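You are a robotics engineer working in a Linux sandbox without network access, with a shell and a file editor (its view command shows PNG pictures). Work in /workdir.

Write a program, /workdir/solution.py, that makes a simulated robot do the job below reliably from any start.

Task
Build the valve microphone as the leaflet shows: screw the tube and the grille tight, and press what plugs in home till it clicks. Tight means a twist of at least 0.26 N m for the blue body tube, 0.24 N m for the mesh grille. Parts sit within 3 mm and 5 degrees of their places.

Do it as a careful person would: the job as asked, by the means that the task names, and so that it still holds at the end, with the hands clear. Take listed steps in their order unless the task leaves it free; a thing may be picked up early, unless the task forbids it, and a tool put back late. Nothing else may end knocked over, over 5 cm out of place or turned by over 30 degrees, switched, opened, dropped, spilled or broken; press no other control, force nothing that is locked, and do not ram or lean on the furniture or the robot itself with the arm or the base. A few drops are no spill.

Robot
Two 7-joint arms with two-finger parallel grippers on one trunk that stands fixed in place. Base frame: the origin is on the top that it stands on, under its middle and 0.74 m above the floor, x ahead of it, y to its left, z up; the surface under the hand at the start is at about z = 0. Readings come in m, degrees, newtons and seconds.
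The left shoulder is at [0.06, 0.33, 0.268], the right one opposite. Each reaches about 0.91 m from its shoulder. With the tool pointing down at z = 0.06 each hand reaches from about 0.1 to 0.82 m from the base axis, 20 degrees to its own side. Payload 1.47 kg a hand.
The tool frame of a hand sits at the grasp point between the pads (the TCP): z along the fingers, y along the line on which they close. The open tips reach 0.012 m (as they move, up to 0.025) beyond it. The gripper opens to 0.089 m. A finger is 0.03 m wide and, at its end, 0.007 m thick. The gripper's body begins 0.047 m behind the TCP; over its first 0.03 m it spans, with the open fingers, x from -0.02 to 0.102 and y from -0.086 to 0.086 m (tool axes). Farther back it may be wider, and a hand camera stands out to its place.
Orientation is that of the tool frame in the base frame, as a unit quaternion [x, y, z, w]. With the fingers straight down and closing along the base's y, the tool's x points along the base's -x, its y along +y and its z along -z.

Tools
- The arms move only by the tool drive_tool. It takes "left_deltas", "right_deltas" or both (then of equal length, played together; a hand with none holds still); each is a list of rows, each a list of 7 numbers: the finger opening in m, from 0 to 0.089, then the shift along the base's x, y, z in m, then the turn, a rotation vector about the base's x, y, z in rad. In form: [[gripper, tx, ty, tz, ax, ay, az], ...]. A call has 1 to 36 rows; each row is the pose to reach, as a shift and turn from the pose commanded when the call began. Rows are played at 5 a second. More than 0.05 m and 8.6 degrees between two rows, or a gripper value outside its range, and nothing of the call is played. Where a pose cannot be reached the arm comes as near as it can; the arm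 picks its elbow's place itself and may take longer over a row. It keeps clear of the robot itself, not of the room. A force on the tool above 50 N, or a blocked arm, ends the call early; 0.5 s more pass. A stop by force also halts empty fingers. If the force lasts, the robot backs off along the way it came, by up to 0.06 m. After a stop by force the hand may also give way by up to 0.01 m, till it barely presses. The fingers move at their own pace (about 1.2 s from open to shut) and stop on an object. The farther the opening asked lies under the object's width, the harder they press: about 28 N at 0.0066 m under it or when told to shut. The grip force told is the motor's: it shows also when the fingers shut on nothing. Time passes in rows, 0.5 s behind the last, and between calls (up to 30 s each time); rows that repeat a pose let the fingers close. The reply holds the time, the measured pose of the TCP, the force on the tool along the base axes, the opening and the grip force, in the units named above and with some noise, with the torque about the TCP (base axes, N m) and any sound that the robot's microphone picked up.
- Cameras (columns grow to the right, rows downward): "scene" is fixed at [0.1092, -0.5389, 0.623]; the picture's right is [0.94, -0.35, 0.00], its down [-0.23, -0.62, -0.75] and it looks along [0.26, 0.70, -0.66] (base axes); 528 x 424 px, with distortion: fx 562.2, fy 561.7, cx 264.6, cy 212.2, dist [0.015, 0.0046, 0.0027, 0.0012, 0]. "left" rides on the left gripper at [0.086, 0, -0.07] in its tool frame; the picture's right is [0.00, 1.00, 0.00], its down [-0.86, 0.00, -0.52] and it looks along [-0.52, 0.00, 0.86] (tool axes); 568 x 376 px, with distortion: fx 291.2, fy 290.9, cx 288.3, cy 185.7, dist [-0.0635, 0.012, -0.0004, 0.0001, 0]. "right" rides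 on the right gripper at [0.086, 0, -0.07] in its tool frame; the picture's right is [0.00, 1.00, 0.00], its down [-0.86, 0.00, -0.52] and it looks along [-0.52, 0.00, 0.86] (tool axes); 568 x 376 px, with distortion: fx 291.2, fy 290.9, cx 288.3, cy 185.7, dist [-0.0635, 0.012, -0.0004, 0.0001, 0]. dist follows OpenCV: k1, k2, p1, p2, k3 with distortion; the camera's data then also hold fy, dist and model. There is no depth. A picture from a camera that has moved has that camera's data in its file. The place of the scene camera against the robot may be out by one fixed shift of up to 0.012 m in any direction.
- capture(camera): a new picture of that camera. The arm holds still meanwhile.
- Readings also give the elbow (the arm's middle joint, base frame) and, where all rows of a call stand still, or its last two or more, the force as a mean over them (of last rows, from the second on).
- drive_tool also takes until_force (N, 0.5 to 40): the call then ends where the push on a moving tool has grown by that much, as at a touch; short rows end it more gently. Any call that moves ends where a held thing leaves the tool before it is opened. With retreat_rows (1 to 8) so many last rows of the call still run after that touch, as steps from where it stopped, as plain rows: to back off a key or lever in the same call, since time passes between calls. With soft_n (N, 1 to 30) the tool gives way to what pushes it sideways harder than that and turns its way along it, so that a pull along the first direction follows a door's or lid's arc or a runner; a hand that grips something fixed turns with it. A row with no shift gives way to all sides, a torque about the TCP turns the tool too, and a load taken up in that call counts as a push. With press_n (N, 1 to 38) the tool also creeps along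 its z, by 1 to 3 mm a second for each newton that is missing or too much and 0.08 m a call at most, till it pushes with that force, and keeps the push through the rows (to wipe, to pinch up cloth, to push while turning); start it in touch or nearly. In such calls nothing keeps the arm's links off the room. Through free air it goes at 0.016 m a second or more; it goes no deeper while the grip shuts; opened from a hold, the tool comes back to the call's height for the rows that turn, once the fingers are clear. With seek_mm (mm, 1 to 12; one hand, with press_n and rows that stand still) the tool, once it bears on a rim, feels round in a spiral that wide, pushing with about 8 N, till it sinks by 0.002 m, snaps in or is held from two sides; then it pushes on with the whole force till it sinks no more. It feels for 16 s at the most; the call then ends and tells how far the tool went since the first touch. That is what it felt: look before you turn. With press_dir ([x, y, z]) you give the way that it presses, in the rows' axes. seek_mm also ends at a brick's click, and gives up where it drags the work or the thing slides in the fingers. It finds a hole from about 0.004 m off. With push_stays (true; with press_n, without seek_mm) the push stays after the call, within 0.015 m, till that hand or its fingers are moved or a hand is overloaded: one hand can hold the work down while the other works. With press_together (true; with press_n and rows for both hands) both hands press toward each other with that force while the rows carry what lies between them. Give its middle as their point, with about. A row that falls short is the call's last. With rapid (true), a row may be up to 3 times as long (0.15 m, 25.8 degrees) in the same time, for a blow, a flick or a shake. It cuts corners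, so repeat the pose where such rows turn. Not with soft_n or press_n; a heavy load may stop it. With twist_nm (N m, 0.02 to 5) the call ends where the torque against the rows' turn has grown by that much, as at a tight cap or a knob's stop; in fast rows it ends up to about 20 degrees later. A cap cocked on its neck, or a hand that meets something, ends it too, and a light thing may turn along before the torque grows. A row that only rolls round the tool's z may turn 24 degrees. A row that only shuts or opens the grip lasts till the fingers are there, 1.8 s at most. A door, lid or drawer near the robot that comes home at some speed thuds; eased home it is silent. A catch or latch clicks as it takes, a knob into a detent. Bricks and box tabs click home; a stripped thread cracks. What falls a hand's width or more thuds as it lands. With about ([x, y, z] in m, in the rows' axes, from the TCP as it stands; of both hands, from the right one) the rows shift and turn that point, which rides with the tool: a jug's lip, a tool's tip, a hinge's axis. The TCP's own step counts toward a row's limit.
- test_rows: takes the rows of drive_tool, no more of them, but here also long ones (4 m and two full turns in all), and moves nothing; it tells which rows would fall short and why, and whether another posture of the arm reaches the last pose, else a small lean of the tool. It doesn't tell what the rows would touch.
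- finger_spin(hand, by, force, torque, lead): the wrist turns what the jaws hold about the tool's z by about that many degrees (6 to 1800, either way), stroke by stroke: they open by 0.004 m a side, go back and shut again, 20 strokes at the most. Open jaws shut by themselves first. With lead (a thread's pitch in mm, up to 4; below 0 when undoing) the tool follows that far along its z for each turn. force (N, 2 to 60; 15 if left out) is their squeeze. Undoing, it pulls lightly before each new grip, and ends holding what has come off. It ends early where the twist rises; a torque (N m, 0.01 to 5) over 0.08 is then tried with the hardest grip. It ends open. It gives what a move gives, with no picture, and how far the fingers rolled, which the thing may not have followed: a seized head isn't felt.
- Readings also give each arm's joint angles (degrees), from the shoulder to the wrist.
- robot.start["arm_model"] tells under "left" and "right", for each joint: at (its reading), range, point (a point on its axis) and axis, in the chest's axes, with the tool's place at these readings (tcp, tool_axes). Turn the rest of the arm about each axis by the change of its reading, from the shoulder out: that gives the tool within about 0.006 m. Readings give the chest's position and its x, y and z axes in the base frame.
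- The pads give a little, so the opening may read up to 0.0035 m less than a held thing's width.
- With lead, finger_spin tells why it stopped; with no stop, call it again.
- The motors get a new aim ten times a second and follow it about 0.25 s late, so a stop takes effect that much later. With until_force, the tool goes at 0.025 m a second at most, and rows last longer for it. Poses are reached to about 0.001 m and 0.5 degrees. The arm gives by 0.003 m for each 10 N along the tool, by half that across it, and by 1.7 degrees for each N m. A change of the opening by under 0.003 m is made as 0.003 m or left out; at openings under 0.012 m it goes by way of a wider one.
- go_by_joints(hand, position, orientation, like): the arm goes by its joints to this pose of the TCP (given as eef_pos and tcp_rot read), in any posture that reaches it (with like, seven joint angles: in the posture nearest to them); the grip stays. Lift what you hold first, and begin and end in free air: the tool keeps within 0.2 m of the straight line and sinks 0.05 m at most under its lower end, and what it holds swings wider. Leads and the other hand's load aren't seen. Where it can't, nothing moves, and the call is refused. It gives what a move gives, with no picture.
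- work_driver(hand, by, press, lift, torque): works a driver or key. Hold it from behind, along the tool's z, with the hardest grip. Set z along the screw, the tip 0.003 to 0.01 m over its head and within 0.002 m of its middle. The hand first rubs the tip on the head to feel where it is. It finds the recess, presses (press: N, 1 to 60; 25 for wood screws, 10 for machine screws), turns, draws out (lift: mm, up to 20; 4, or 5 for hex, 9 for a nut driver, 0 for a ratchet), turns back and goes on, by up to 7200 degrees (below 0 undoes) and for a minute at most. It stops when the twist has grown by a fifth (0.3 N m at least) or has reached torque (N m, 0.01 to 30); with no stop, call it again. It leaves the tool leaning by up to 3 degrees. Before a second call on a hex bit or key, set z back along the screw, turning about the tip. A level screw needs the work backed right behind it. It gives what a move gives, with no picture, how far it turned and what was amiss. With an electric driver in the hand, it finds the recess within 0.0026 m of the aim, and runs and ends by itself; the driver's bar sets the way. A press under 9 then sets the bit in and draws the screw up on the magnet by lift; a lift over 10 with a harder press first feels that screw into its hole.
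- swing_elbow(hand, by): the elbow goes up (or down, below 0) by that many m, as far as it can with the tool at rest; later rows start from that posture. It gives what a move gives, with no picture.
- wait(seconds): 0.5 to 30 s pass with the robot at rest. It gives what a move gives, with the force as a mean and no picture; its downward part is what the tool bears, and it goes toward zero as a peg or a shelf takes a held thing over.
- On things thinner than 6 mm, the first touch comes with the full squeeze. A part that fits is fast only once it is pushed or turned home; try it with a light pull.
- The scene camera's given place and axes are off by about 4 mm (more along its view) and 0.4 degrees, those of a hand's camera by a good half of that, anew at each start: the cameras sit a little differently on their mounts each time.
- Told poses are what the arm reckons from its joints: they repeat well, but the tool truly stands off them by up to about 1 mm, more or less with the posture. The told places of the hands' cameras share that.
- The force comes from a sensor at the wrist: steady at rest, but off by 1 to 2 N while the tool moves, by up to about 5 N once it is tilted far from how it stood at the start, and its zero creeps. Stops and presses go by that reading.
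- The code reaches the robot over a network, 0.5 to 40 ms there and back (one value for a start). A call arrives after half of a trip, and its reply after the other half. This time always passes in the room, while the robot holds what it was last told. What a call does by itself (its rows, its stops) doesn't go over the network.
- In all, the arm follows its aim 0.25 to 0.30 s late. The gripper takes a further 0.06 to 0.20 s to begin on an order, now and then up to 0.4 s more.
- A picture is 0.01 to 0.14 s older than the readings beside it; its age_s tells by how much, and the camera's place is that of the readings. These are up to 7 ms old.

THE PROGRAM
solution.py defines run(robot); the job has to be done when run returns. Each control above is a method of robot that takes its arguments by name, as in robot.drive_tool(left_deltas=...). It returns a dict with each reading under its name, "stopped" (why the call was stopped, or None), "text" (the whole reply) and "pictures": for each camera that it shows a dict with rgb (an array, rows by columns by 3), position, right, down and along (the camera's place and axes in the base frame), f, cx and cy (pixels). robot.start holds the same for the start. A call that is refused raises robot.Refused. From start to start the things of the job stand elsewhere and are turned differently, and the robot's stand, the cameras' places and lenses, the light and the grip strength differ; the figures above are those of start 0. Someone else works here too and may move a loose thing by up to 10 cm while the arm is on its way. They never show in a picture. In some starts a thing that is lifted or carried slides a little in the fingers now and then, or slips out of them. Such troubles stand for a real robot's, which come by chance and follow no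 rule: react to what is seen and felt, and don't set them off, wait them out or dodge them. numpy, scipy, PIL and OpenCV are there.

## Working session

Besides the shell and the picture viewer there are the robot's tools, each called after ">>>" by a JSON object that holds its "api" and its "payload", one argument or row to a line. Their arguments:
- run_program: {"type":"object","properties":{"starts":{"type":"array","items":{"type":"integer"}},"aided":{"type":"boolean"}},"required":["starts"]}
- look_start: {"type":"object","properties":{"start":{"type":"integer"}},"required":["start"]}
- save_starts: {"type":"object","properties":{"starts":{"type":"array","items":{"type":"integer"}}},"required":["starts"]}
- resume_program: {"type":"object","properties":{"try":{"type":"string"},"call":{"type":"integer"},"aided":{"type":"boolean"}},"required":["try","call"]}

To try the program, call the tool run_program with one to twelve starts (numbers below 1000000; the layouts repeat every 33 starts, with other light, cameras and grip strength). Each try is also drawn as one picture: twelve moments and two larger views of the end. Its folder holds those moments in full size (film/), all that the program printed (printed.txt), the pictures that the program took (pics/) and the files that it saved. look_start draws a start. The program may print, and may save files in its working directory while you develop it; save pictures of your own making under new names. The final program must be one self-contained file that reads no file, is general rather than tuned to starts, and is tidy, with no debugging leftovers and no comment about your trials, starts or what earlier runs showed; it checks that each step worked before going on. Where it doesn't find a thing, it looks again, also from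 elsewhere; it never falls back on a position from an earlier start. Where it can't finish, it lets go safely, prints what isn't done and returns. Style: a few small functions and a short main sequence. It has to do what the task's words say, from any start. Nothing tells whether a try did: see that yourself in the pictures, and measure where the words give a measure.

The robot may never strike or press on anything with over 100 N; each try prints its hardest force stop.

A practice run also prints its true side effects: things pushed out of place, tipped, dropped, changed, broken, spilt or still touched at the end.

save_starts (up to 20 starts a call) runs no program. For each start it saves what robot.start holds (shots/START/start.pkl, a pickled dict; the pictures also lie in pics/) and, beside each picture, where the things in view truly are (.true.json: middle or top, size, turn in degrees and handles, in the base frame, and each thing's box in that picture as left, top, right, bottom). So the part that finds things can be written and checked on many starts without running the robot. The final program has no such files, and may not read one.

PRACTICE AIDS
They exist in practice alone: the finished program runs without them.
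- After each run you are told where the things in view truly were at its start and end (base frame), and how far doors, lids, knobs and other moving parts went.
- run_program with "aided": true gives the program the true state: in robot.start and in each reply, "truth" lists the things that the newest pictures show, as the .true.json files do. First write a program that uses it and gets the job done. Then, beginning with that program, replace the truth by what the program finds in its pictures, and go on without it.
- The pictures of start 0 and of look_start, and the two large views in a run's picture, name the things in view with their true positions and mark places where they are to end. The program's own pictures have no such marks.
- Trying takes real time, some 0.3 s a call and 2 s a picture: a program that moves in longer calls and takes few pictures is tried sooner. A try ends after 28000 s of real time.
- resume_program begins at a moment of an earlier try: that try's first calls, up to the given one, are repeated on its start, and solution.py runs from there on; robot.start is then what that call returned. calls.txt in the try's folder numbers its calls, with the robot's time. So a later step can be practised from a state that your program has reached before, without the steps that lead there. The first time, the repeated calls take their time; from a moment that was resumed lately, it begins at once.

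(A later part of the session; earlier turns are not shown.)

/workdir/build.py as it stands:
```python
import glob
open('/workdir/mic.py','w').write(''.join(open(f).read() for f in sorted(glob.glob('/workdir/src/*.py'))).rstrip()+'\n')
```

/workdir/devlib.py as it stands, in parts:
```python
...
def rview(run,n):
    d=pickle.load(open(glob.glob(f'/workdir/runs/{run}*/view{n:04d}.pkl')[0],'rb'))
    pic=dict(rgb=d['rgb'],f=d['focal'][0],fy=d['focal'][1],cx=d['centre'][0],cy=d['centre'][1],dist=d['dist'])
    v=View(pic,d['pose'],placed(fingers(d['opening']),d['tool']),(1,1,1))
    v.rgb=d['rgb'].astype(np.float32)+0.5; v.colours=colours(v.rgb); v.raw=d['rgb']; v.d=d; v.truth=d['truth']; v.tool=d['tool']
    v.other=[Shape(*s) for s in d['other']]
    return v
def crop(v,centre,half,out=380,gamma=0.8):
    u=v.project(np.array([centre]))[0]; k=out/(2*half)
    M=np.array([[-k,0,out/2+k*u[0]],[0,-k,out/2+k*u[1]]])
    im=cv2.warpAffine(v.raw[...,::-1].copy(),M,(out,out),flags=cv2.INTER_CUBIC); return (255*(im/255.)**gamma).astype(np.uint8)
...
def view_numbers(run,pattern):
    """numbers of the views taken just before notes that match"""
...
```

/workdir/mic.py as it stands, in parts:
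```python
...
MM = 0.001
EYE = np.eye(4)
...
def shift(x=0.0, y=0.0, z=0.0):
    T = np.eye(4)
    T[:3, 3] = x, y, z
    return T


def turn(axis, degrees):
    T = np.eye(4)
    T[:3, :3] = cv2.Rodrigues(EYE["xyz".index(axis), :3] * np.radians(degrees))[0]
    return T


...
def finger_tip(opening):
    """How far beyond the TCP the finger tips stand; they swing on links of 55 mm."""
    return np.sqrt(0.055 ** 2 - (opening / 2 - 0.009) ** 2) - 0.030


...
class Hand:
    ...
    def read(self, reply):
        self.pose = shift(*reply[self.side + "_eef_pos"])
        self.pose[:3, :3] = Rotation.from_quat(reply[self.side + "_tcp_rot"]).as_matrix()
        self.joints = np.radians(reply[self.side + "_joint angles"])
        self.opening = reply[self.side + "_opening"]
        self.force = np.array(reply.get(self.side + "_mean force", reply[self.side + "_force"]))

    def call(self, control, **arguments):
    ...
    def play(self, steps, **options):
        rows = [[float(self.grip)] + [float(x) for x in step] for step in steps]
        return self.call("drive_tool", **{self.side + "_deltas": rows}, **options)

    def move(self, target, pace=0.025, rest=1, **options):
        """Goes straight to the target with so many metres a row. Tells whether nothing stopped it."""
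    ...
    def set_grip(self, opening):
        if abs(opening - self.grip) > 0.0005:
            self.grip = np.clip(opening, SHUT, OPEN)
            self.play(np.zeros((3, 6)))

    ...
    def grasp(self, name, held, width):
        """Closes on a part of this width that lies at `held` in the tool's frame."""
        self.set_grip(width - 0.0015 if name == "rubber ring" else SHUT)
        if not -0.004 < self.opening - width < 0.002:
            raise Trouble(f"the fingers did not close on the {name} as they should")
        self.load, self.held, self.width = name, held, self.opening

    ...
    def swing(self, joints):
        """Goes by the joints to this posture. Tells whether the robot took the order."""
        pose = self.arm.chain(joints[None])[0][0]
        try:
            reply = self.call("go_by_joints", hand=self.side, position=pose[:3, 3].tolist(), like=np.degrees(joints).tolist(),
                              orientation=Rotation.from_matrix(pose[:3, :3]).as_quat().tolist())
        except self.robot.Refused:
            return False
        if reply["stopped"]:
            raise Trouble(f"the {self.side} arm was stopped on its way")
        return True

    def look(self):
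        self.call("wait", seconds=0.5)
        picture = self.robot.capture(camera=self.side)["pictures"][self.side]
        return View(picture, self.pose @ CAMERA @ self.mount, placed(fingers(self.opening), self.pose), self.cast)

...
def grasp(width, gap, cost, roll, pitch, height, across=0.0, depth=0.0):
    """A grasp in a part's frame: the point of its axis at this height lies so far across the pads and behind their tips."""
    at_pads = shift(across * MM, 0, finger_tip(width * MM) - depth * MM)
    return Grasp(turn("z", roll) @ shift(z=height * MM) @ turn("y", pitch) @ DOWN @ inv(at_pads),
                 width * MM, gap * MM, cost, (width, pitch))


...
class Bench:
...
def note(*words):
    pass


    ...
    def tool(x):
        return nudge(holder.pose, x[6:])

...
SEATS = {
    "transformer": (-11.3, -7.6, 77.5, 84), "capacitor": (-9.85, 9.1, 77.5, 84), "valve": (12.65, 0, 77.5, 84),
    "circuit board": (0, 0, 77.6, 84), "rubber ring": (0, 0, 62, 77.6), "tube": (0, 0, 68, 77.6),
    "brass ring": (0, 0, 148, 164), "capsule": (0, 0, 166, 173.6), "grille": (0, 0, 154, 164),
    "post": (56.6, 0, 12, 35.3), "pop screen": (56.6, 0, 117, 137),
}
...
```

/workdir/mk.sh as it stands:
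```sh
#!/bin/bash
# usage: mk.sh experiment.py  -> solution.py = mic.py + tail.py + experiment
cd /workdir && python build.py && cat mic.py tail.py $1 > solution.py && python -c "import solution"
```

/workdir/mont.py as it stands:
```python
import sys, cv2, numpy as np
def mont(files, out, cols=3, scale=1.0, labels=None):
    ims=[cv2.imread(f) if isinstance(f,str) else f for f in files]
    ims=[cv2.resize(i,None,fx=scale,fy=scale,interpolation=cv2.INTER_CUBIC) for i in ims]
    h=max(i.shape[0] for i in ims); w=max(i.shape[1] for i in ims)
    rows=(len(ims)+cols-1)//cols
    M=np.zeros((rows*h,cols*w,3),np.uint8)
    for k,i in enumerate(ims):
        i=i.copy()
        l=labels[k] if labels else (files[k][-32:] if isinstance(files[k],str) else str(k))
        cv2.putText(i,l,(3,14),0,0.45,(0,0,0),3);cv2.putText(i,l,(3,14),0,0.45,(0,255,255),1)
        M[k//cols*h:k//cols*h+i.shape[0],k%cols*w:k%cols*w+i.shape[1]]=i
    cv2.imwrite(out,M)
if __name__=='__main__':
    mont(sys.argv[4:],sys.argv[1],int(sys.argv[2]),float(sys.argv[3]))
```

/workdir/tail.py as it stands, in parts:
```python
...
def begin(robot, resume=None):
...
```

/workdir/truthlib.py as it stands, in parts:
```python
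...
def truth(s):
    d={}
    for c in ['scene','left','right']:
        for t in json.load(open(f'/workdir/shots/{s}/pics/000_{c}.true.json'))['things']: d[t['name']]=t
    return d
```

```bash
cd /workdir; grep -A40 '^grasp' runs/021_start3/log.txt | sed -E 's/drive_tool //; s/ +/ /g; s/M=\[[^]]*\]//' | grep -v 'wait seconds=0.5' | cut -c1-190; cat > /tmp/a.py <<'EOF'
import sys; sys.path.insert(0,'/workdir')
from devlib import *
ns=sorted(int(f[-8:-4]) for f in glob.glob('/workdir/runs/021*/view*.pkl'))[-7:]
ims=[]
for n in ns[:6]:
    v=rview('021',n); ims.append(crop(v,(v.tool@shift(0.008,0,0.02))[:3,3],110,out=380))
cv2.imwrite('/workdir/v/a.png',np.vstack([np.hstack(ims[:3]),np.hstack(ims[3:])]))
EOF
python /tmp/a.py
```

```text
grasp (55, -40) 0.30
 #75 t=132.3 right_deltas=1x[67. 3.33 5.01 -7.42 -0.31 -0.03 0.32] -> p=[320.1 185.2 50.2] F=[-0.4 -0.4 0.4]  w=66.9 g=0.0 
 #76 t=133.6 right_deltas=3x[61. 0. 0. 0. 0. 0. 0.] -> p=[320. 185.2 50.2] F=[-0.73 -0.28 0.56]  w=60.9 g=0.1 
 #77 t=136.4 right_deltas=11x[ 61. 7.12 10.55 -14.52 0.17 0.03 -0.27] until_force=4 -> p=[327.2 195.6 36.1] F=[-1. -0.1 0.7]  w=60.9 g=0.1 
 #78 t=138.3 right_deltas=10x[61. 0. 0. -8. 0. 0. 0.] until_force=3 -> p=[327.1 195.4 33.6] F=[-1.1 -0.2 1.3]  w=60.9 g=0.3 stopped in row 7 (right hand): the force on the tool changed by as
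corner 8.46 8.82
 #79 t=139.4 right_deltas=3x[61. -0.87 -1.34 1.92 0. 0. 0. ] -> p=[327.1 194.1 35.7] F=[-0.8 -0.1 0.5]  w=60.9 g=0.1 
== CHECKPOINT 79 at ring cpu=26
 #81 capture right
 #82 t=142.1 right_deltas=3x[50. 0. 0. 0. 0. 0. 0.] -> p=[327.1 194.2 35.8] F=[-1.03 -0.13 0.84]  w=50.4 g=0.9 
 #84 capture right
 #85 t=144.7 right_deltas=5x[50. 0. 0. 12. 0. 0. 0.] -> p=[326.6 193.8 47. ] F=[-0.9 -0.2 0.5]  w=50.1 g=0.0 
 #86 t=146.2 wait seconds=1 -> p=[326.6 193.9 47. ] F=[-0.88 -0.22 0.5 ]  w=50.1 g=0.1 
 #88 capture right
ring rubber ring c=[328.4 197.8 12.1] tilt=0.3 TRUE [329. 198. 13.] tilt=0 yaw=-90.0
 #89 t=148.5 right_deltas=3x[46. 0. 0. 0. 0. 0. 0.] -> p=[326.7 193.9 47. ] F=[-0.9 -0.2 0.48]  w=45.9 g=0.1 
 #90 t=150.0 wait seconds=1 -> p=[326.7 193.9 47. ] F=[-0.91 -0.25 0.44]  w=45.9 g=0.0 
 #92 capture right
ring rubber ring c=[328.4 197.8 12.1] tilt=0.3 TRUE [329. 198. 13.] tilt=0 yaw=-90.0
 #93 t=152.3 right_deltas=3x[42. 0. 0. 0. 0. 0. 0.] -> p=[326.7 193.9 46.9] F=[-0.9 -0.25 0.43]  w=42.0 g=0.0 
 #94 t=153.8 wait seconds=1 -> p=[326.7 193.9 46.9] F=[-0.9 -0.24 0.43]  w=42.0 g=0.1 
 #96 capture right
ring rubber ring c=[328.4 197.8 12.1] tilt=0.3 TRUE [329. 198. 13.] tilt=0 yaw=-90.0
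 #97 t=156.4 right_deltas=3x[36. 0. 0. 0. 0. 0. 0.] -> p=[326.8 194.3 47. ] F=[-0.92 -0.3 0.36]  w=36.0 g=0.0 
 #98 t=158.0 wait seconds=1 -> p=[326.8 194.3 46.9] F=[-0.93 -0.34 0.33]  w=36.0 g=0.0 
 #100 capture right
ring rubber ring c=[328.4 197.8 12.1] tilt=0.3 TRUE [329. 198. 13.] tilt=0 yaw=-90.0
 #101 t=160.8 right_deltas=3x[0. 0. 0. 0. 0. 0. 0.] -> p=[326.9 194.2 46.9] F=[-0.95 -0.33 0.26]  w=0.0 g=22.2 
 #102 t=162.3 wait seconds=1 -> p=[326.9 194.2 46.9] F=[-0.96 -0.35 0.28]  w=0.0 g=22.3 
 #104 capture right
ring rubber ring c=[328.4 197.8 12.1] tilt=0.3 TRUE [329. 198. 13.] tilt=0 yaw=-90.0
```

View /workdir/v/a.png

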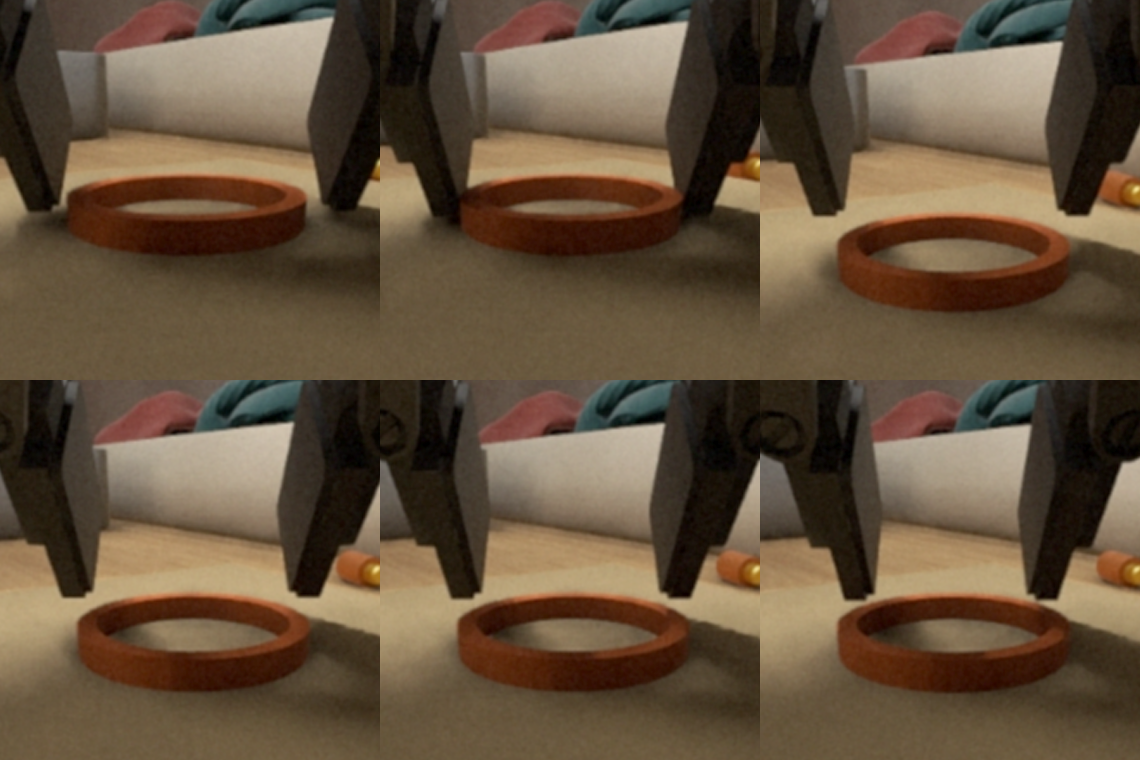

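```bash
cd /workdir; cp runs/021_start3/state79.pkl /workdir/state_ring.pkl; cat > e7.py <<'EOF'


def run(robot):
    bench = begin(robot, '/workdir/state_ring.pkl')
    for name in list(SEATS)[:4]:
        SEATS.pop(name)
    name = 'rubber ring'
    hand = bench.hands[1]
    hand.look()
    hand.set_grip(0.063)
    hand.move(shift(z=0.02) @ hand.pose)
    y = hand.pose[:3, 1].copy(); y[2] = 0
    yaw = np.degrees(np.arctan2(y[1], y[0])) - 90
    for kind, pitch, w0, w1, back in (('across', -40, 61, 45, 0), ('across', -40, 61, 50, -0.5), ('across', 0, 61, 50, 0), ('wall', 0, 16, 0, 0.3), ('wall', -40, 16, 0, 0.3), ('across', -40, 61, 40, 0)):
        hand.look()
        T = shift(*SPY.truth['rubber ring']['centre'][:2], 0.009) @ shift(-0.0005, -0.0005)
        g = grasp(55 if kind == 'across' else 4.5, 3, 0, yaw, pitch, 0, -15 * np.sign(pitch))
        pose = T @ (EYE if kind == 'across' else turn('z', yaw) @ shift(y=0.02525) @ turn('z', -yaw)) @ g.pose
        hand.move(shift(z=0.025) @ pose)
        hand.set_grip(w0 * MM)
        hand.move(shift(z=0.004) @ pose, 0.005)
        hand.move(shift(z=-0.008) @ pose, 0.001, until_force=3)
        hand.move(hand.pose @ shift(z=-back * MM - finger_tip(max(w1, 4) * MM if kind == 'wall' else 0.054) + finger_tip(w0 * MM)), 0.002)
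        hand.set_grip(w1 * MM)
        g0, f0 = hand.opening, hand.force
        hand.look()
        low = hand.pose
        hand.move(shift(z=0.03) @ hand.pose, 0.004)
        hand.call('wait', seconds=8)
        hand.look()
        note('VAR', kind, pitch, w1, g0 * 1000, f0, name, T, SPY.count)
        hand.move(shift(z=0.002) @ low, 0.004, until_force=2)
        hand.set_grip(w0 * MM)
        hand.move(shift(z=0.025) @ hand.pose, 0.01)
EOF
./mk.sh e7.py
```

```text
(no output)
```

>>> {"api": "resume_program", "payload": {
  "try": "021_start3",
  "call": 79,
  "aided": true
}}

```text
start 3: the program ran to its end; ended at 307 s after 103 calls; force stops 0; side effects: none; picture: runs/022_start3/film.png
truly, at the start (base frame, m): microphone base middle [0.224, -0.049, 0.042], turned -34.0 degrees; rubber ring middle [0.328, 0.199, 0.013], turned -90.0 degrees; brass ring middle [0.254, -0.203, 0.013], turned -90.0 degrees; copper transformer middle [0.457, 0.247, 0.007], turned 158.0 degrees; red capacitor middle [0.234, 0.107, 0.014], turned -113.0 degrees; glass valve middle [0.261, 0.341, 0.008], turned -98.0 degrees; circuit board middle [0.424, 0.14, 0.009], turned 176.0 degrees; blue body tube middle [0.393, -0.061, 0.026], turned -130.0 degrees; gold capsule middle [0.272, -0.336, 0.015], turned 123.0 degrees; mesh grille middle [0.271, -0.496, 0.027], turned -102.0 degrees; metal post middle [0.37, -0.297, 0.072], turned -90.0 degrees; pop screen middle [0.37, -0.38, 0.062], turned -90.0 degrees; microphone leaflet middle [0.596, 0.016, 0.133], turned -88.0 degrees; beige parts board middle [0.31, 0.185, 0.011], turned -90.0 degrees; purple parts board middle [0.31, -0.305, 0.017], turned -90.0 degrees
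truly, at the end (base frame, m): microphone base middle [0.224, -0.049, 0.042], turned -34.0 degrees; rubber ring middle [0.324, 0.203, 0.013], turned -86.0 degrees; brass ring middle [0.254, -0.203, 0.013], turned -90.0 degrees; copper transformer middle [0.457, 0.247, 0.007], turned 158.0 degrees; red capacitor middle [0.234, 0.107, 0.015], turned -113.0 degrees; glass valve middle [0.261, 0.341, 0.008], turned -98.0 degrees; circuit board middle [0.424, 0.14, 0.009], turned 176.0 degrees; blue body tube middle [0.393, -0.061, 0.026], turned -130.0 degrees; gold capsule middle [0.272, -0.336, 0.015], turned 123.0 degrees; mesh grille middle [0.271, -0.496, 0.027], turned -102.0 degrees; metal post middle [0.37, -0.297, 0.072], turned -90.0 degrees; pop screen middle [0.37, -0.38, 0.062], turned -90.0 degrees; beige parts board middle [0.31, 0.185, 0.011], turned -90.0 degrees; microphone leaflet middle [0.596, 0.016, 0.133], turned -88.0 degrees; grey basket middle [0.225, 0.672, 0.035], turned -90.0 degrees; teal t-shirt middle [0.614, 0.432, 0.048], its own corners (two of the hem, then the upper outer ends) [[0.52, 0.424, 0.008], [0.625, 0.451, 0.006], [0.533, 0.303, 0.016], [0.545, 0.492, 0.005]], the middle of its top edge [0.724, 0.4, 0.009], 12% lying open
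```

```bash
cd /workdir; grep '^VAR' runs/022_start3/log.txt | sed -E 's/ +/ /g' | cut -c1-190; cat > /tmp/a.py <<'EOF'
import sys; sys.path.insert(0,'/workdir')
from devlib import *
ims=[]
for ns,l in view_numbers('022','^VAR'):
    v=rview('022',ns[-1]); ims.append(crop(v,(v.tool@shift(0.008,0,0.02))[:3,3],125,out=380))
cv2.imwrite('/workdir/v/a.png',np.vstack([np.hstack(ims[:3]),np.hstack(ims[3:])]))
EOF
python /tmp/a.py
```

```text
VAR across -40 45 45.60 [-0.78 -0.44 2.04] rubber ring c=[327.5 198.5 12.2] tilt=0.0 97 TRUE [328. 200. 13.] tilt=0 yaw=-89.0
VAR across -40 50 50.40 [-1.71 -0.28 2.39] rubber ring c=[327.5 199.5 12.2] tilt=0.0 113 TRUE [328. 200. 13.] tilt=0 yaw=-88.0
VAR across 0 50 50.70 [ 0.11 -0.31 1.33] rubber ring c=[327.5 199.5 12.2] tilt=0.0 129 TRUE [327. 200. 13.] tilt=0 yaw=-88.0
VAR wall 0 0 0.00 [-0.04 -0.43 1.14] rubber ring c=[326.5 199.5 12.2] tilt=0.0 146 TRUE [326. 201. 13.] tilt=0 yaw=-89.0
VAR wall -40 0 4.80 [-0.75 -0.1 0.8 ] rubber ring c=[325.5 200.5 12.2] tilt=0.0 162 TRUE [326. 202. 47.] tilt=10 yaw=-88.0
VAR across -40 40 40.50 [-1.42 -0.78 2.07] rubber ring c=[324.5 201.5 12.2] tilt=0.0 179 TRUE [324. 202. 13.] tilt=0 yaw=-86.0
```

View /workdir/v/a.png

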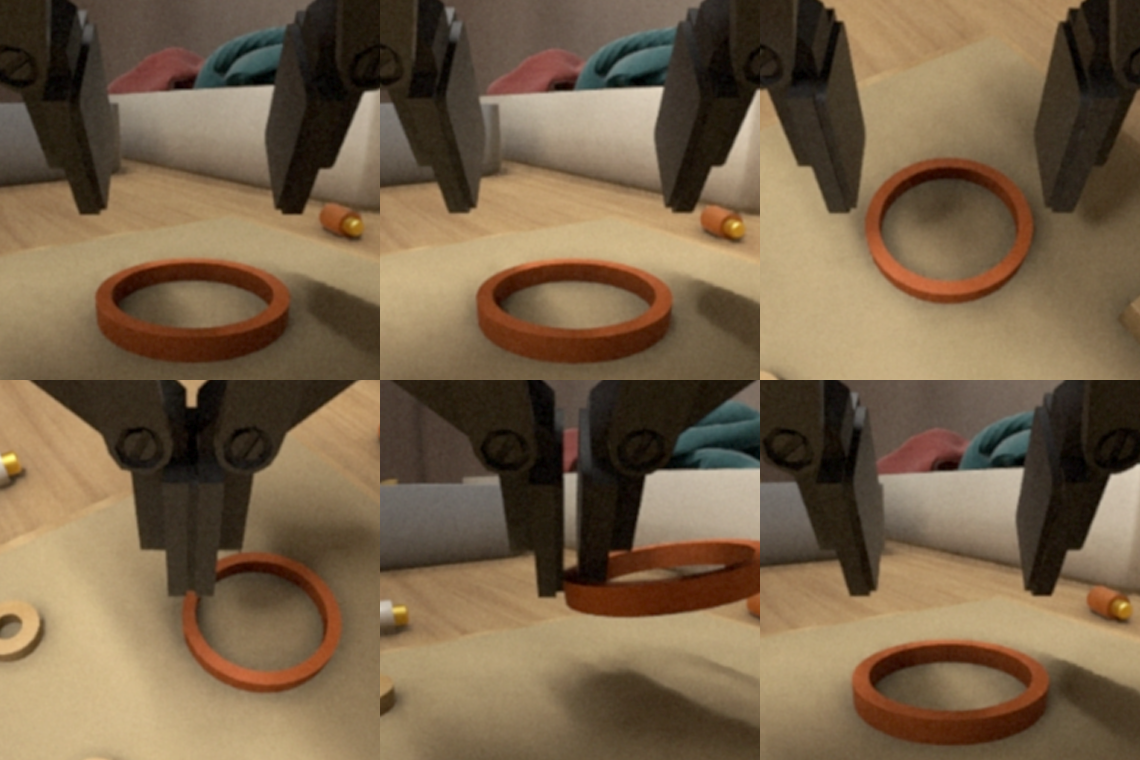

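```bash
cd /workdir; grep -E '^VAR|until_force=3|3x\[(45|50|0|40)\. +0\. +0\. +0\.|until_force=2| 30\. ' runs/022_start3/log.txt | sed -E 's/drive_tool |right_deltas=//g; s/ +/ /g; s/M=\[[^]]*\]//; s/stopped in.*/STOP/' | cut -c1-150; cat > /tmp/a.py <<'EOF'
import sys; sys.path.insert(0,'/workdir')
from devlib import *
ims=[]
for ns,l in view_numbers('022','^VAR'):
    v=rview('022',ns[-2]); ims.append(crop(v,(v.tool@shift(0.008,0,0.02))[:3,3],95,out=380))
cv2.imwrite('/workdir/v/a.png',np.vstack([np.hstack(ims[:3]),np.hstack(ims[3:])]))
EOF
python /tmp/a.py
```

```text
 #89 t=148.0 13x[ 61. -0.08 -0.11 -11.46 -0.12 0.23 -0.01] until_force=3 -> p=[325.5 196.3 33.5] F=[-0.9 -0.4 1.1]  w=60.9 g=0.2 STOP
 #91 t=150.5 3x[45. 0. 0. 0. 0. 0. 0.] -> p=[325.5 195.1 35.8] F=[-0.78 -0.44 2.04]  w=45.6 g=1.3 
 #94 t=153.9 9x[45. 0. 0. 30. 0. 0. 0.] -> p=[324.9 195.4 64.5] F=[-0.8 -0.2 0.5]  w=44.7 g=0.1 
VAR across -40 45 45.60 [-0.78 -0.44 2.04] rubber ring c=[327.5 198.5 12.2] tilt=0.0 97 TRUE [328. 200. 13.] tilt=0 yaw=-89.0
 #98 t=165.6 8x[ 45. 0.6 -0.3 -26.7 -0.02 -0.18 -0. ] until_force=2 -> p=[325.6 195.3 42.7] F=[-1.3 -0.3 1.1]  w=44.7 g=0.1 STOP
 #105 t=174.7 13x[ 61. -0.18 -0.81 -11.66 -0. 0.16 0.1 ] until_force=3 -> p=[326.3 197.1 33.6] F=[-1. -0.4 1.2]  w=61.2 g=0.1 STOP
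 #107 t=177.7 3x[50. 0. 0. 0. 0. 0. 0.] -> p=[325.2 197.7 35.2] F=[-1.71 -0.28 2.39]  w=50.4 g=0.3 
 #110 t=181.1 9x[50. 0. 0. 30. 0. 0. 0.] -> p=[325.3 196.6 64. ] F=[-1.2 -0.2 0.2]  w=50.4 g=0.0 
VAR across -40 50 50.40 [-1.71 -0.28 2.39] rubber ring c=[327.5 199.5 12.2] tilt=0.0 113 TRUE [328. 200. 13.] tilt=0 yaw=-88.0
 #114 t=192.8 8x[ 50. 0.1 0.9 -26.7 0.15 -0.04 0.02] until_force=2 -> p=[325.8 198.2 41.9] F=[-1.2 -0.6 0.8]  w=50.4 g=0.7 STOP
 #121 t=202.7 13x[ 61. -0.6 0.4 -11.4 -0.11 0.2 0.08] until_force=3 -> p=[327.8 199.5 29. ] F=[-0.5 0. 0.9]  w=61.2 g=0.1 STOP
 #123 t=205.0 3x[50. 0. 0. 0. 0. 0. 0.] -> p=[328.2 199.6 31. ] F=[ 0.11 -0.31 1.33]  w=50.7 g=1.4 
 #126 t=208.4 9x[50. 0. 0. 30. 0. 0. 0.] -> p=[327.7 199.2 60.5] F=[-0.4 -0.3 0.1]  w=50.4 g=0.1 
VAR across 0 50 50.70 [ 0.11 -0.31 1.33] rubber ring c=[327.5 199.5 12.2] tilt=0.0 129 TRUE [327. 200. 13.] tilt=0 yaw=-88.0
 #130 t=220.2 8x[ 50. 0.3 0.3 -27.4 0.16 -0.05 -0.05] until_force=2 -> p=[328. 199.4 37.9] F=[-0.5 -0.8 1.1]  w=50.4 g=0.2 STOP
 #138 t=229.8 15x[ 16. 0.05 0.19 -13.62 0.21 -0.15 0.08] until_force=3 -> p=[305.4 213.1 38.9] F=[-0.6 -0.4 1.3]  w=15.9 g=0.1 STOP
 #140 t=232.1 3x[0. 0. 0. 0. 0. 0. 0.] -> p=[305.3 213.1 39.3] F=[-0.04 -0.43 1.14]  w=0.0 g=22.5 
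 #143 t=235.6 9x[ 0. 0. 0. 30. 0. 0. 0.] -> p=[305.7 213.4 69.1] F=[-0.5 -0.1 0.4]  w=0.0 g=22.9 
VAR wall 0 0 0.00 [-0.04 -0.43 1.14] rubber ring c=[326.5 199.5 12.2] tilt=0.0 146 TRUE [326. 201. 13.] tilt=0 yaw=-89.0
 #147 t=247.3 8x[ 0. -0.4 -0.3 -27.6 0. 0. 0. ] until_force=2 -> p=[305.7 212.8 41.8] F=[-0.3 -0.1 0.2]  w=0.0 g=21.7 
 #154 t=257.1 13x[ 16. -1.21 -0.92 -11.13 0.25 0.01 0.06] until_force=3 -> p=[302.3 210.9 36.9] F=[-1.2 -0.5 1.1]  w=15.9 g=0.2 STOP
 #156 t=259.8 3x[0. 0. 0. 0. 0. 0. 0.] -> p=[302.3 210.9 37.1] F=[-0.75 -0.1 0.8 ]  w=4.8 g=26.0 
 #159 t=263.2 9x[ 0. 0. 0. 30. 0. 0. 0.] -> p=[302.3 210.8 67.2] F=[-1.1 0. 0.1]  w=4.8 g=25.9 
VAR wall -40 0 4.80 [-0.75 -0.1 0.8 ] rubber ring c=[325.5 200.5 12.2] tilt=0.0 162 TRUE [326. 202. 47.] tilt=10 yaw=-88.0
 #163 t=275.2 9x[ 0. 0. 0.1 -28. 0. 0. 0. ] until_force=2 -> p=[302.2 210.9 39. ] F=[-0.8 -0.1 0.1]  w=4.8 g=25.7 
 #171 t=286.1 13x[ 61. -0.38 0.19 -11.56 0.03 0.18 0.01] until_force=3 -> p=[322.8 199.4 33.7] F=[-1.1 0. 0.8]  w=60.9 g=0.6 STOP
 #173 t=288.6 3x[40. 0. 0. 0. 0. 0. 0.] -> p=[321.8 199.3 36.1] F=[-1.42 -0.78 2.07]  w=40.5 g=1.9 
 #176 t=292.0 9x[40. 0. 0. 30. 0. 0. 0.] -> p=[322.3 198.9 64.4] F=[-0.8 0.4 0. ]  w=39.6 g=0.0 
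VAR across -40 40 40.50 [-1.42 -0.78 2.07] rubber ring c=[324.5 201.5 12.2] tilt=0.0 179 TRUE [324. 202. 13.] tilt=0 yaw=-86.0
 #180 t=303.7 8x[ 40. -0.4 0.5 -26.2 0.11 0.02 0.09] until_force=2 -> p=[321.4 198.6 43.2] F=[-1. -0.3 0.8]  w=39.6 g=0.1 STOP
```

View /workdir/v/a.png

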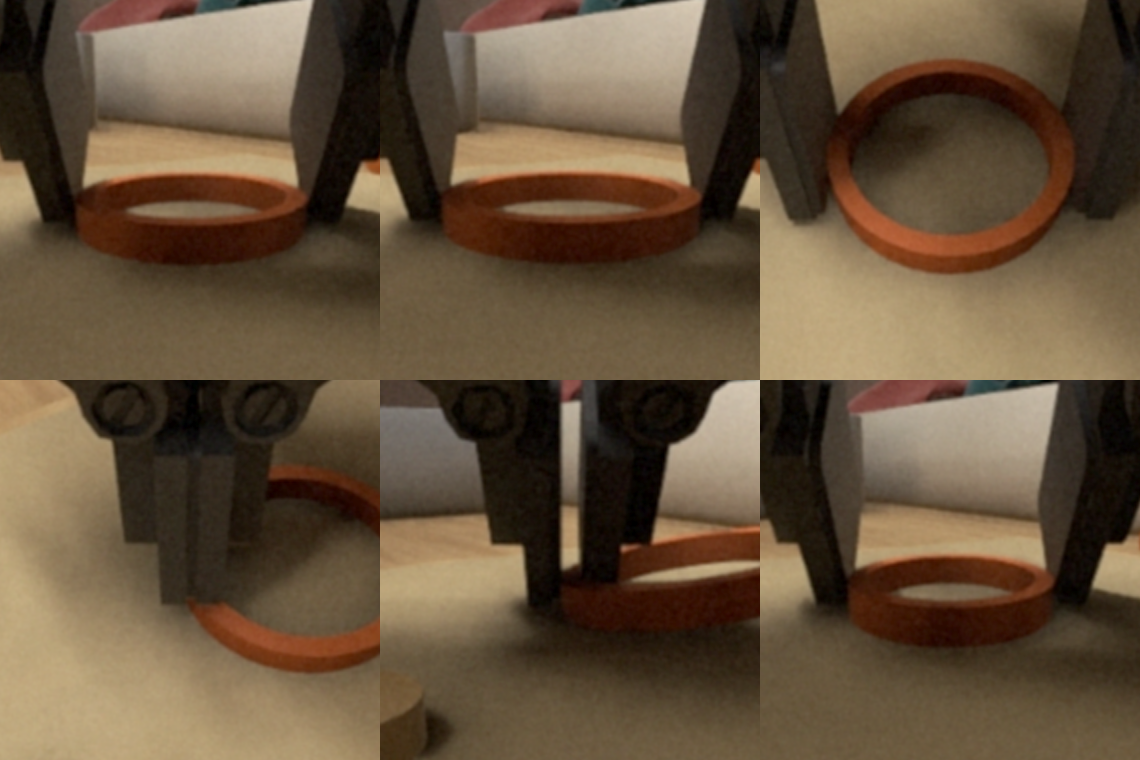

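```bash
cd /workdir; grep -E '^  #(91|92|107|108|123|124|173|174|156|157) ' runs/022_start3/log.txt | sed -E 's/drive_tool |right_deltas=//g; s/ +/ /g; s/stopped in.*/STOP/' | cut -c1-150; grep -B9 -A3 'in hand rubber ring 0.63' runs/018_start6/log.txt | sed -E 's/drive_tool |right_deltas=//g; s/ +/ /g; s/head pan.*//; s/M=\[[^]]*\]//' | cut -c1-150; grep -n 'left the tool' runs/02*/log.txt runs/018_start6/log.txt | cut -c1-260 | head
```

```text
 #91 t=150.5 3x[45. 0. 0. 0. 0. 0. 0.] -> p=[325.5 195.1 35.8] F=[-0.78 -0.44 2.04] M=[ 0.01 -0.14 -0.06] w=45.6 g=1.3 
 #92 t=151.5 wait seconds=0.5 -> p=[325.5 195.1 35.7] F=[-0.51 -0.1 3.21] M=[ 0.01 -0.16 -0.04] w=45.6 g=1.7 
 #107 t=177.7 3x[50. 0. 0. 0. 0. 0. 0.] -> p=[325.2 197.7 35.2] F=[-1.71 -0.28 2.39] M=[ 0.03 -0.13 -0.08] w=50.4 g=0.3 
 #108 t=178.7 wait seconds=0.5 -> p=[325.4 197.6 35.2] F=[-2.54 1.17 2.7 ] M=[ 0.05 -0.12 -0.09] w=50.4 g=0.0 
 #123 t=205.0 3x[50. 0. 0. 0. 0. 0. 0.] -> p=[328.2 199.6 31. ] F=[ 0.11 -0.31 1.33] M=[-0.02 -0.08 0.02] w=50.7 g=1.4 
 #124 t=206.0 wait seconds=0.5 -> p=[328.1 199.6 31. ] F=[0.69 0.13 2.11] M=[ 0. -0.12 0.04] w=51.3 g=2.2 
 #156 t=259.8 3x[0. 0. 0. 0. 0. 0. 0.] -> p=[302.3 210.9 37.1] F=[-0.75 -0.1 0.8 ] M=[ 0.03 -0.1 -0.07] w=4.8 g=26.0 
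 #157 t=260.8 wait seconds=0.5 -> p=[302.3 210.9 37.1] F=[-0.74 0.07 0.99] M=[ 0.03 -0.1 -0.07] w=4.8 g=25.8 
 #173 t=288.6 3x[40. 0. 0. 0. 0. 0. 0.] -> p=[321.8 199.3 36.1] F=[-1.42 -0.78 2.07] M=[ 0.01 0.02 -0.01] w=40.5 g=1.9 
 #174 t=289.6 wait seconds=0.5 -> p=[321.8 199.4 36.1] F=[-1.4 -0.8 3. ] M=[ 0.01 -0.04 -0.03] w=40.5 g=1.8 
 #515 capture right
seen rubber ring 0.65 0.88 3 c=[402.7 230.2 12.7] tilt=0.6 c=[403.3 230.4 12.6] tilt=0.5 TRUE [403. 232. 13.] tilt=0 yaw=-143.0
choices rubber ring ('right', np.float64(1.57), 0.3, (55, -40))
 #516 t=909.5 1x[67. 4.17 -4.16 -8.1 0.09 -0.04 0.17] -> p=[389.6 239. 51.1] F=[ 0.3 -0.9 0.6]  w=66.9 g=0.0 
 #517 t=912.2 11x[ 67. 11.17 -7.05 -14.87 0.09 -0.04 0.17] until_force=5 -> p=[401.2 232.1 35.6] F=[ 0.4 -1.2 0.4]  w=66.9 g=0.1 
 #518 t=913.8 3x[53.5 0. 0. 0. 0. 0. 0. ] -> p=[401.3 232.2 36.4] F=[ 0.29 -1.09 0.47]  w=53.2 g=0.4 
 #519 t=915.9 8x[53.5 0. 0. 30. 0. 0. 0. ] until_force=15 -> p=[400.5 232.1 66.3] F=[ 0.6 -1.4 0.4]  w=53.2 g=0.7 
 #520 t=917.0 wait seconds=0.5 -> p=[400.5 232.1 66.2] F=[ 0.32 -1.3 0.21]  w=53.2 g=0.7 
 #521 capture right
in hand rubber ring 0.63 c=[402.3 230.5 42.4] tilt=0.4 c=[402. 230.2 43.3] tilt=0.6 TRUE [402. 232. 42.] tilt=0 yaw=-143.0
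== CHECKPOINT 521 held cpu=204
seat rubber ring [0.02 0.04 0.05]
route 0.82 0.12 7
```

```bash
cd /workdir; python - <<'EOF'
s=open('e7.py').read()
a=s.index("    for kind, pitch"); 
s=s[:a]+'''    for kind, w0, w1 in (('inside', 12, 22), ('inside', 12, 26), ('wall', 26, 0)):
        hand.look()
        T = shift(*SPY.truth['rubber ring']['centre'][:2], 0.009) @ shift(-0.0005, -0.0005)
        g = grasp(20, 3, 0, yaw, 0, 0)
        pose = T @ (EYE if kind == 'inside' else turn('z', yaw) @ shift(y=0.0225) @ turn('z', -yaw)) @ g.pose
        hand.move(shift(z=0.025) @ pose)
        hand.set_grip(w0 * MM)
        hand.move(shift(z=0.004) @ pose, 0.005)
        hand.move(shift(z=-0.008) @ pose, 0.001, until_force=3)
        hand.move(hand.pose @ shift(z=-0.001), 0.002)
        hand.set_grip(w1 * MM)
        g0, f0 = hand.opening, hand.force
        hand.look()
        low = hand.pose
        hand.move(shift(z=0.03) @ hand.pose, 0.004)
        hand.call('wait', seconds=8)
        hand.look()
        note('VAR', kind, w1, g0 * 1000, f0, name, T, SPY.count)
        hand.move(shift(z=0.002) @ low, 0.004, until_force=2)
        hand.set_grip(w0 * MM)
        hand.move(shift(z=0.025) @ hand.pose, 0.01)
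'''
open('e7.py','w').write(s)
EOF
./mk.sh e7.py
```

```text
(no output)
```

>>> {"api": "resume_program", "payload": {
  "try": "021_start3",
  "call": 79,
  "aided": true
}}

```text
start 3: the program ran to its end; ended at 225 s after 54 calls; force stops 0; side effects: none; picture: runs/023_start3/film.png
truly, at the start (base frame, m): microphone base middle [0.224, -0.049, 0.042], turned -34.0 degrees; rubber ring middle [0.328, 0.199, 0.013], turned -90.0 degrees; brass ring middle [0.254, -0.203, 0.013], turned -90.0 degrees; copper transformer middle [0.457, 0.247, 0.007], turned 158.0 degrees; red capacitor middle [0.234, 0.107, 0.014], turned -113.0 degrees; glass valve middle [0.261, 0.341, 0.008], turned -98.0 degrees; circuit board middle [0.424, 0.14, 0.009], turned 176.0 degrees; blue body tube middle [0.393, -0.061, 0.026], turned -130.0 degrees; gold capsule middle [0.272, -0.336, 0.015], turned 123.0 degrees; mesh grille middle [0.271, -0.496, 0.027], turned -102.0 degrees; metal post middle [0.37, -0.297, 0.072], turned -90.0 degrees; pop screen middle [0.37, -0.38, 0.062], turned -90.0 degrees; microphone leaflet middle [0.596, 0.016, 0.133], turned -88.0 degrees; beige parts board middle [0.31, 0.185, 0.011], turned -90.0 degrees; purple parts board middle [0.31, -0.305, 0.017], turned -90.0 degrees
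truly, at the end (base frame, m): microphone base middle [0.224, -0.049, 0.042], turned -34.0 degrees; rubber ring middle [0.326, 0.2, 0.013], turned -88.0 degrees; brass ring middle [0.254, -0.203, 0.013], turned -90.0 degrees; copper transformer middle [0.457, 0.247, 0.007], turned 158.0 degrees; red capacitor middle [0.234, 0.107, 0.015], turned -113.0 degrees; glass valve middle [0.261, 0.341, 0.008], turned -98.0 degrees; circuit board middle [0.424, 0.14, 0.009], turned 176.0 degrees; blue body tube middle [0.393, -0.061, 0.026], turned -130.0 degrees; mesh grille middle [0.271, -0.496, 0.027], turned -102.0 degrees; metal post middle [0.37, -0.297, 0.072], turned -90.0 degrees; pop screen middle [0.37, -0.38, 0.062], turned -90.0 degrees; beige parts board middle [0.31, 0.185, 0.011], turned -90.0 degrees; yellow sock middle [0.354, 0.742, 0.026], its own corners (two of the hem, then the upper outer ends) [[0.314, 0.697, 0.005], [0.361, 0.782, 0.015], [0.342, 0.805, 0.006], [0.399, 0.784, 0.01]], the middle of its top edge [0.378, 0.708, 0.023], 28% lying open; yellow sock middle [0.353, 0.59, 0.021], its own corners (two of the hem, then the upper outer ends) [[0.286, 0.566, 0.005], [0.371, 0.555, 0.026], [0.366, 0.604, 0.006], [0.381, 0.649, 0.009]], the middle of its top edge [0.325, 0.622, 0.03], 32% lying open; grey basket middle [0.225, 0.672, 0.035], turned -90.0 degrees; microphone leaflet middle [0.596, 0.016, 0.133], turned -88.0 degrees
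```

```bash
cd /workdir; grep -E '^VAR|until_force=3|3x\[(22|26|0|12)\. +0\. +0\. +0\.|until_force=2|seconds=8' runs/023_start3/log.txt | sed -E 's/drive_tool |right_deltas=//g; s/ +/ /g; s/M=\[[^]]*\]//; s/stopped in.*/STOP/' | cut -c1-150; cat > /tmp/a.py <<'EOF'
import sys; sys.path.insert(0,'/workdir')
from devlib import *
ims=[]
for k in (-2,-1):
  for ns,l in view_numbers('023','^VAR'):
    v=rview('023',ns[k]); ims.append(crop(v,(v.tool@shift(0.008,0,0.02))[:3,3],115,out=330))
cv2.imwrite('/workdir/v/a.png',np.vstack([np.hstack(ims[:3]),np.hstack(ims[3:])]))
EOF
python /tmp/a.py
```

```text
 #87 t=145.8 3x[12. 0. 0. 0. 0. 0. 0.] -> p=[327.7 198.7 58.9] F=[-0.14 -0.2 0.44]  w=12.3 g=0.0 
 #89 t=149.8 14x[ 12. 0.2 0.3 -12.41 -0.01 0.26 -0.08] until_force=3 -> p=[327.5 198.8 33.2] F=[-0.2 -0.8 1. ]  w=12.3 g=0.0 STOP
 #91 t=152.3 3x[22. 0. 0. 0. 0. 0. 0.] -> p=[327.3 198.9 34.4] F=[-0.36 -0.31 0.3 ]  w=21.6 g=0.1 
 #95 t=164.2 wait seconds=8 -> p=[327.7 198.6 64.2] F=[-0.14 -0.31 0.16]  w=21.6 g=0.0 
VAR inside 22 21.60 [-0.36 -0.31 0.3 ] rubber ring c=[327.5 198.5 12.2] tilt=0.0 97 TRUE [327. 199. 43.] tilt=0 yaw=-89.0
 #98 t=167.5 8x[ 22. -0.4 0.3 -27.8 0. 0. 0. ] until_force=2 -> p=[327.3 198.7 36.5] F=[-0.3 0. 0.4]  w=21.6 g=0.0 
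 #99 t=168.9 3x[12. 0. 0. 0. 0. 0. 0.] -> p=[327.3 198.7 36.5] F=[-0.17 -0.08 0.47]  w=11.7 g=0.0 
 #105 t=176.1 13x[ 12. -0.1 -0.1 -11.31 0.16 -0.05 0.18] until_force=3 -> p=[326.9 198.6 33.4] F=[-0.4 -0.1 0.9]  w=11.7 g=0.2 STOP
 #107 t=178.6 3x[26. 0. 0. 0. 0. 0. 0.] -> p=[326.7 198.9 34.1] F=[-0.25 -0.1 0.32]  w=25.2 g=0.0 
 #111 t=190.6 wait seconds=8 -> p=[326.3 198.6 63.7] F=[-0.24 -0.29 0.2 ]  w=25.2 g=0.1 
VAR inside 26 25.20 [-0.25 -0.1 0.32] rubber ring c=[326.5 198.5 12.2] tilt=0.0 113 TRUE [326. 199. 43.] tilt=0 yaw=-89.0
 #114 t=193.9 8x[ 26. 0.4 0.3 -27.6 0. 0. 0. ] until_force=2 -> p=[327.2 199. 36.3] F=[-0.2 -0.2 0.5]  w=25.2 g=0.1 
 #115 t=195.4 3x[12. 0. 0. 0. 0. 0. 0.] -> p=[327.2 199. 36.3] F=[-0.23 -0.12 0.53]  w=12.0 g=0.0 
 #120 t=200.4 3x[26. 0. 0. 0. 0. 0. 0.] -> p=[308. 211.3 59.9] F=[-0.31 -0.29 0.33]  w=26.1 g=0.1 
 #122 t=204.2 13x[ 26. -0.05 -0.11 -11.51 -0.05 0.1 -0.24] until_force=3 -> p=[307.6 210.9 33.1] F=[-0.3 -0.4 0.8]  w=26.1 g=0.2 STOP
 #124 t=206.9 3x[0. 0. 0. 0. 0. 0. 0.] -> p=[307.7 210.8 34. ] F=[-0.36 -0.18 0.19]  w=9.6 g=28.1 
 #128 t=218.9 wait seconds=8 -> p=[307.4 210.3 64.1] F=[-0.41 0.06 0.19]  w=9.6 g=27.9 
VAR wall 0 9.60 [-0.36 -0.18 0.19] rubber ring c=[326.5 198.5 12.2] tilt=0.0 130 TRUE [326. 199. 43.] tilt=0 yaw=-90.0
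 #131 t=222.4 9x[ 0. 0.3 0.5 -28.1 0. 0. 0. ] until_force=2 -> p=[307.4 211.3 36.2] F=[-0.5 -0.1 0.4]  w=9.6 g=28.0 
 #132 t=223.9 3x[26. 0. 0. 0. 0. 0. 0.] -> p=[307.3 211.3 36.2] F=[-0.43 -0.11 0.29]  w=25.5 g=0.0 
```

View /workdir/v/a.png

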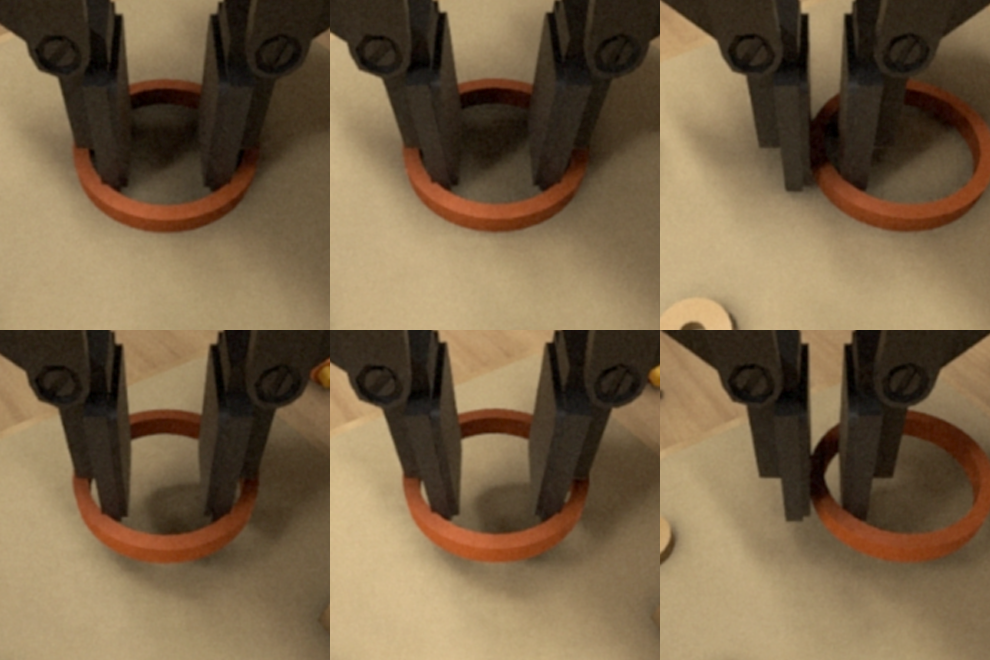

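```bash
cd /workdir; for r in 018_start6 018_start17 018_start5 018_start3; do echo == $r; grep -B1 'REFUSED' runs/$r/log.txt | grep -v '^--' | sed -E 's/head pan.*//; s/F=.*q=/q=/; s/ +/ /g; s/go_by_joints//; s/t=[0-9.]+//' | grep -v '^route' | uniq -c | cut -c1-130 | head -14; done; grep -B12 'TROUBLE the left arm found no way' runs/018_start6/log.txt | grep -vE '^  #|route' | cut -c1-200
```

```text
== 018_start6
      1  #75   hand=left -> p=[218.6 78.7 75.2] q=2 
      1  #75 REFUSED  {'hand': 'left'}: it found no way there; nothing moved
      1  #79   hand=left -> p=[232.6 146.4 87.1] q=1 
      1  #79 REFUSED  {'hand': 'left'}: it found no way there; nothing moved
      1  #80   hand=left -> p=[206.2 128.3 62.7] q=6 
      1  #80 REFUSED  {'hand': 'left'}: it found no way there; nothing moved
      1  #82   hand=left -> p=[202. 93.3 65.6] q=2 
      1  #82 REFUSED  {'hand': 'left'}: it found no way there; nothing moved
      1  #87   hand=left -> p=[104. 164.5 333. ] q=2 
      2  #87 REFUSED  {'hand': 'left'}: it found no way there; nothing moved
      1  #153   hand=right -> p=[219.2 82.7 124.6] q=5 
      1  #153 REFUSED  {'hand': 'right'}: it found no way there; nothing moved
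      1  #154   hand=right -> p=[211.1 106.7 115.4] q=6 
      1  #154 REFUSED  {'hand': 'right'}: it found no way there; nothing moved
== 018_start17
== 018_start5
      1  #260   hand=left -> p=[223.5 629.9 282.5] q=10 hardest press of base, trunk or arm so far: 48 N | stops so far: 2, the ha
      1  #260 REFUSED  {'hand': 'left'}: it found no way there; nothing moved
      1  #264   hand=left -> p=[177.7 397. 173.4] q=1 hardest press of base, trunk or arm so far: 48 N | stops so far: 2, the hard
      1  #264 REFUSED  {'hand': 'left'}: it found no way there; nothing moved
      1  #266   hand=left -> p=[154.8 402.4 118.5] q=5 hardest press of base, trunk or arm so far: 48 N | stops so far: 2, the har
      4  #266 REFUSED  {'hand': 'left'}: it found no way there; nothing moved
      1  #379   hand=left -> p=[335.4 471.9 133.7] q=2 hardest press of base, trunk or arm so far: 48 N | stops so far: 2, the har
      1  #379 REFUSED  {'hand': 'left'}: it found no way there; nothing moved
      1  #384   hand=left -> p=[106.6 452.1 183. ] q=4 hardest press of base, trunk or arm so far: 48 N | stops so far: 2, the har
      1  #384 REFUSED  {'hand': 'left'}: it found no way there; nothing moved
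      1  #386   hand=left -> p=[150.5 410.9 145.1] q=0 hardest press of base, trunk or arm so far: 48 N | stops so far: 2, the har
      1  #386 REFUSED  {'hand': 'left'}: it found no way there; nothing moved
      1  #388   hand=left -> p=[146.1 413.1 123.6] q=1 hardest press of base, trunk or arm so far: 48 N | stops so far: 2, the har
      1  #388 REFUSED  {'hand': 'left'}: it found no way there; nothing moved
== 018_start3
TROUBLE the left arm found no way
```

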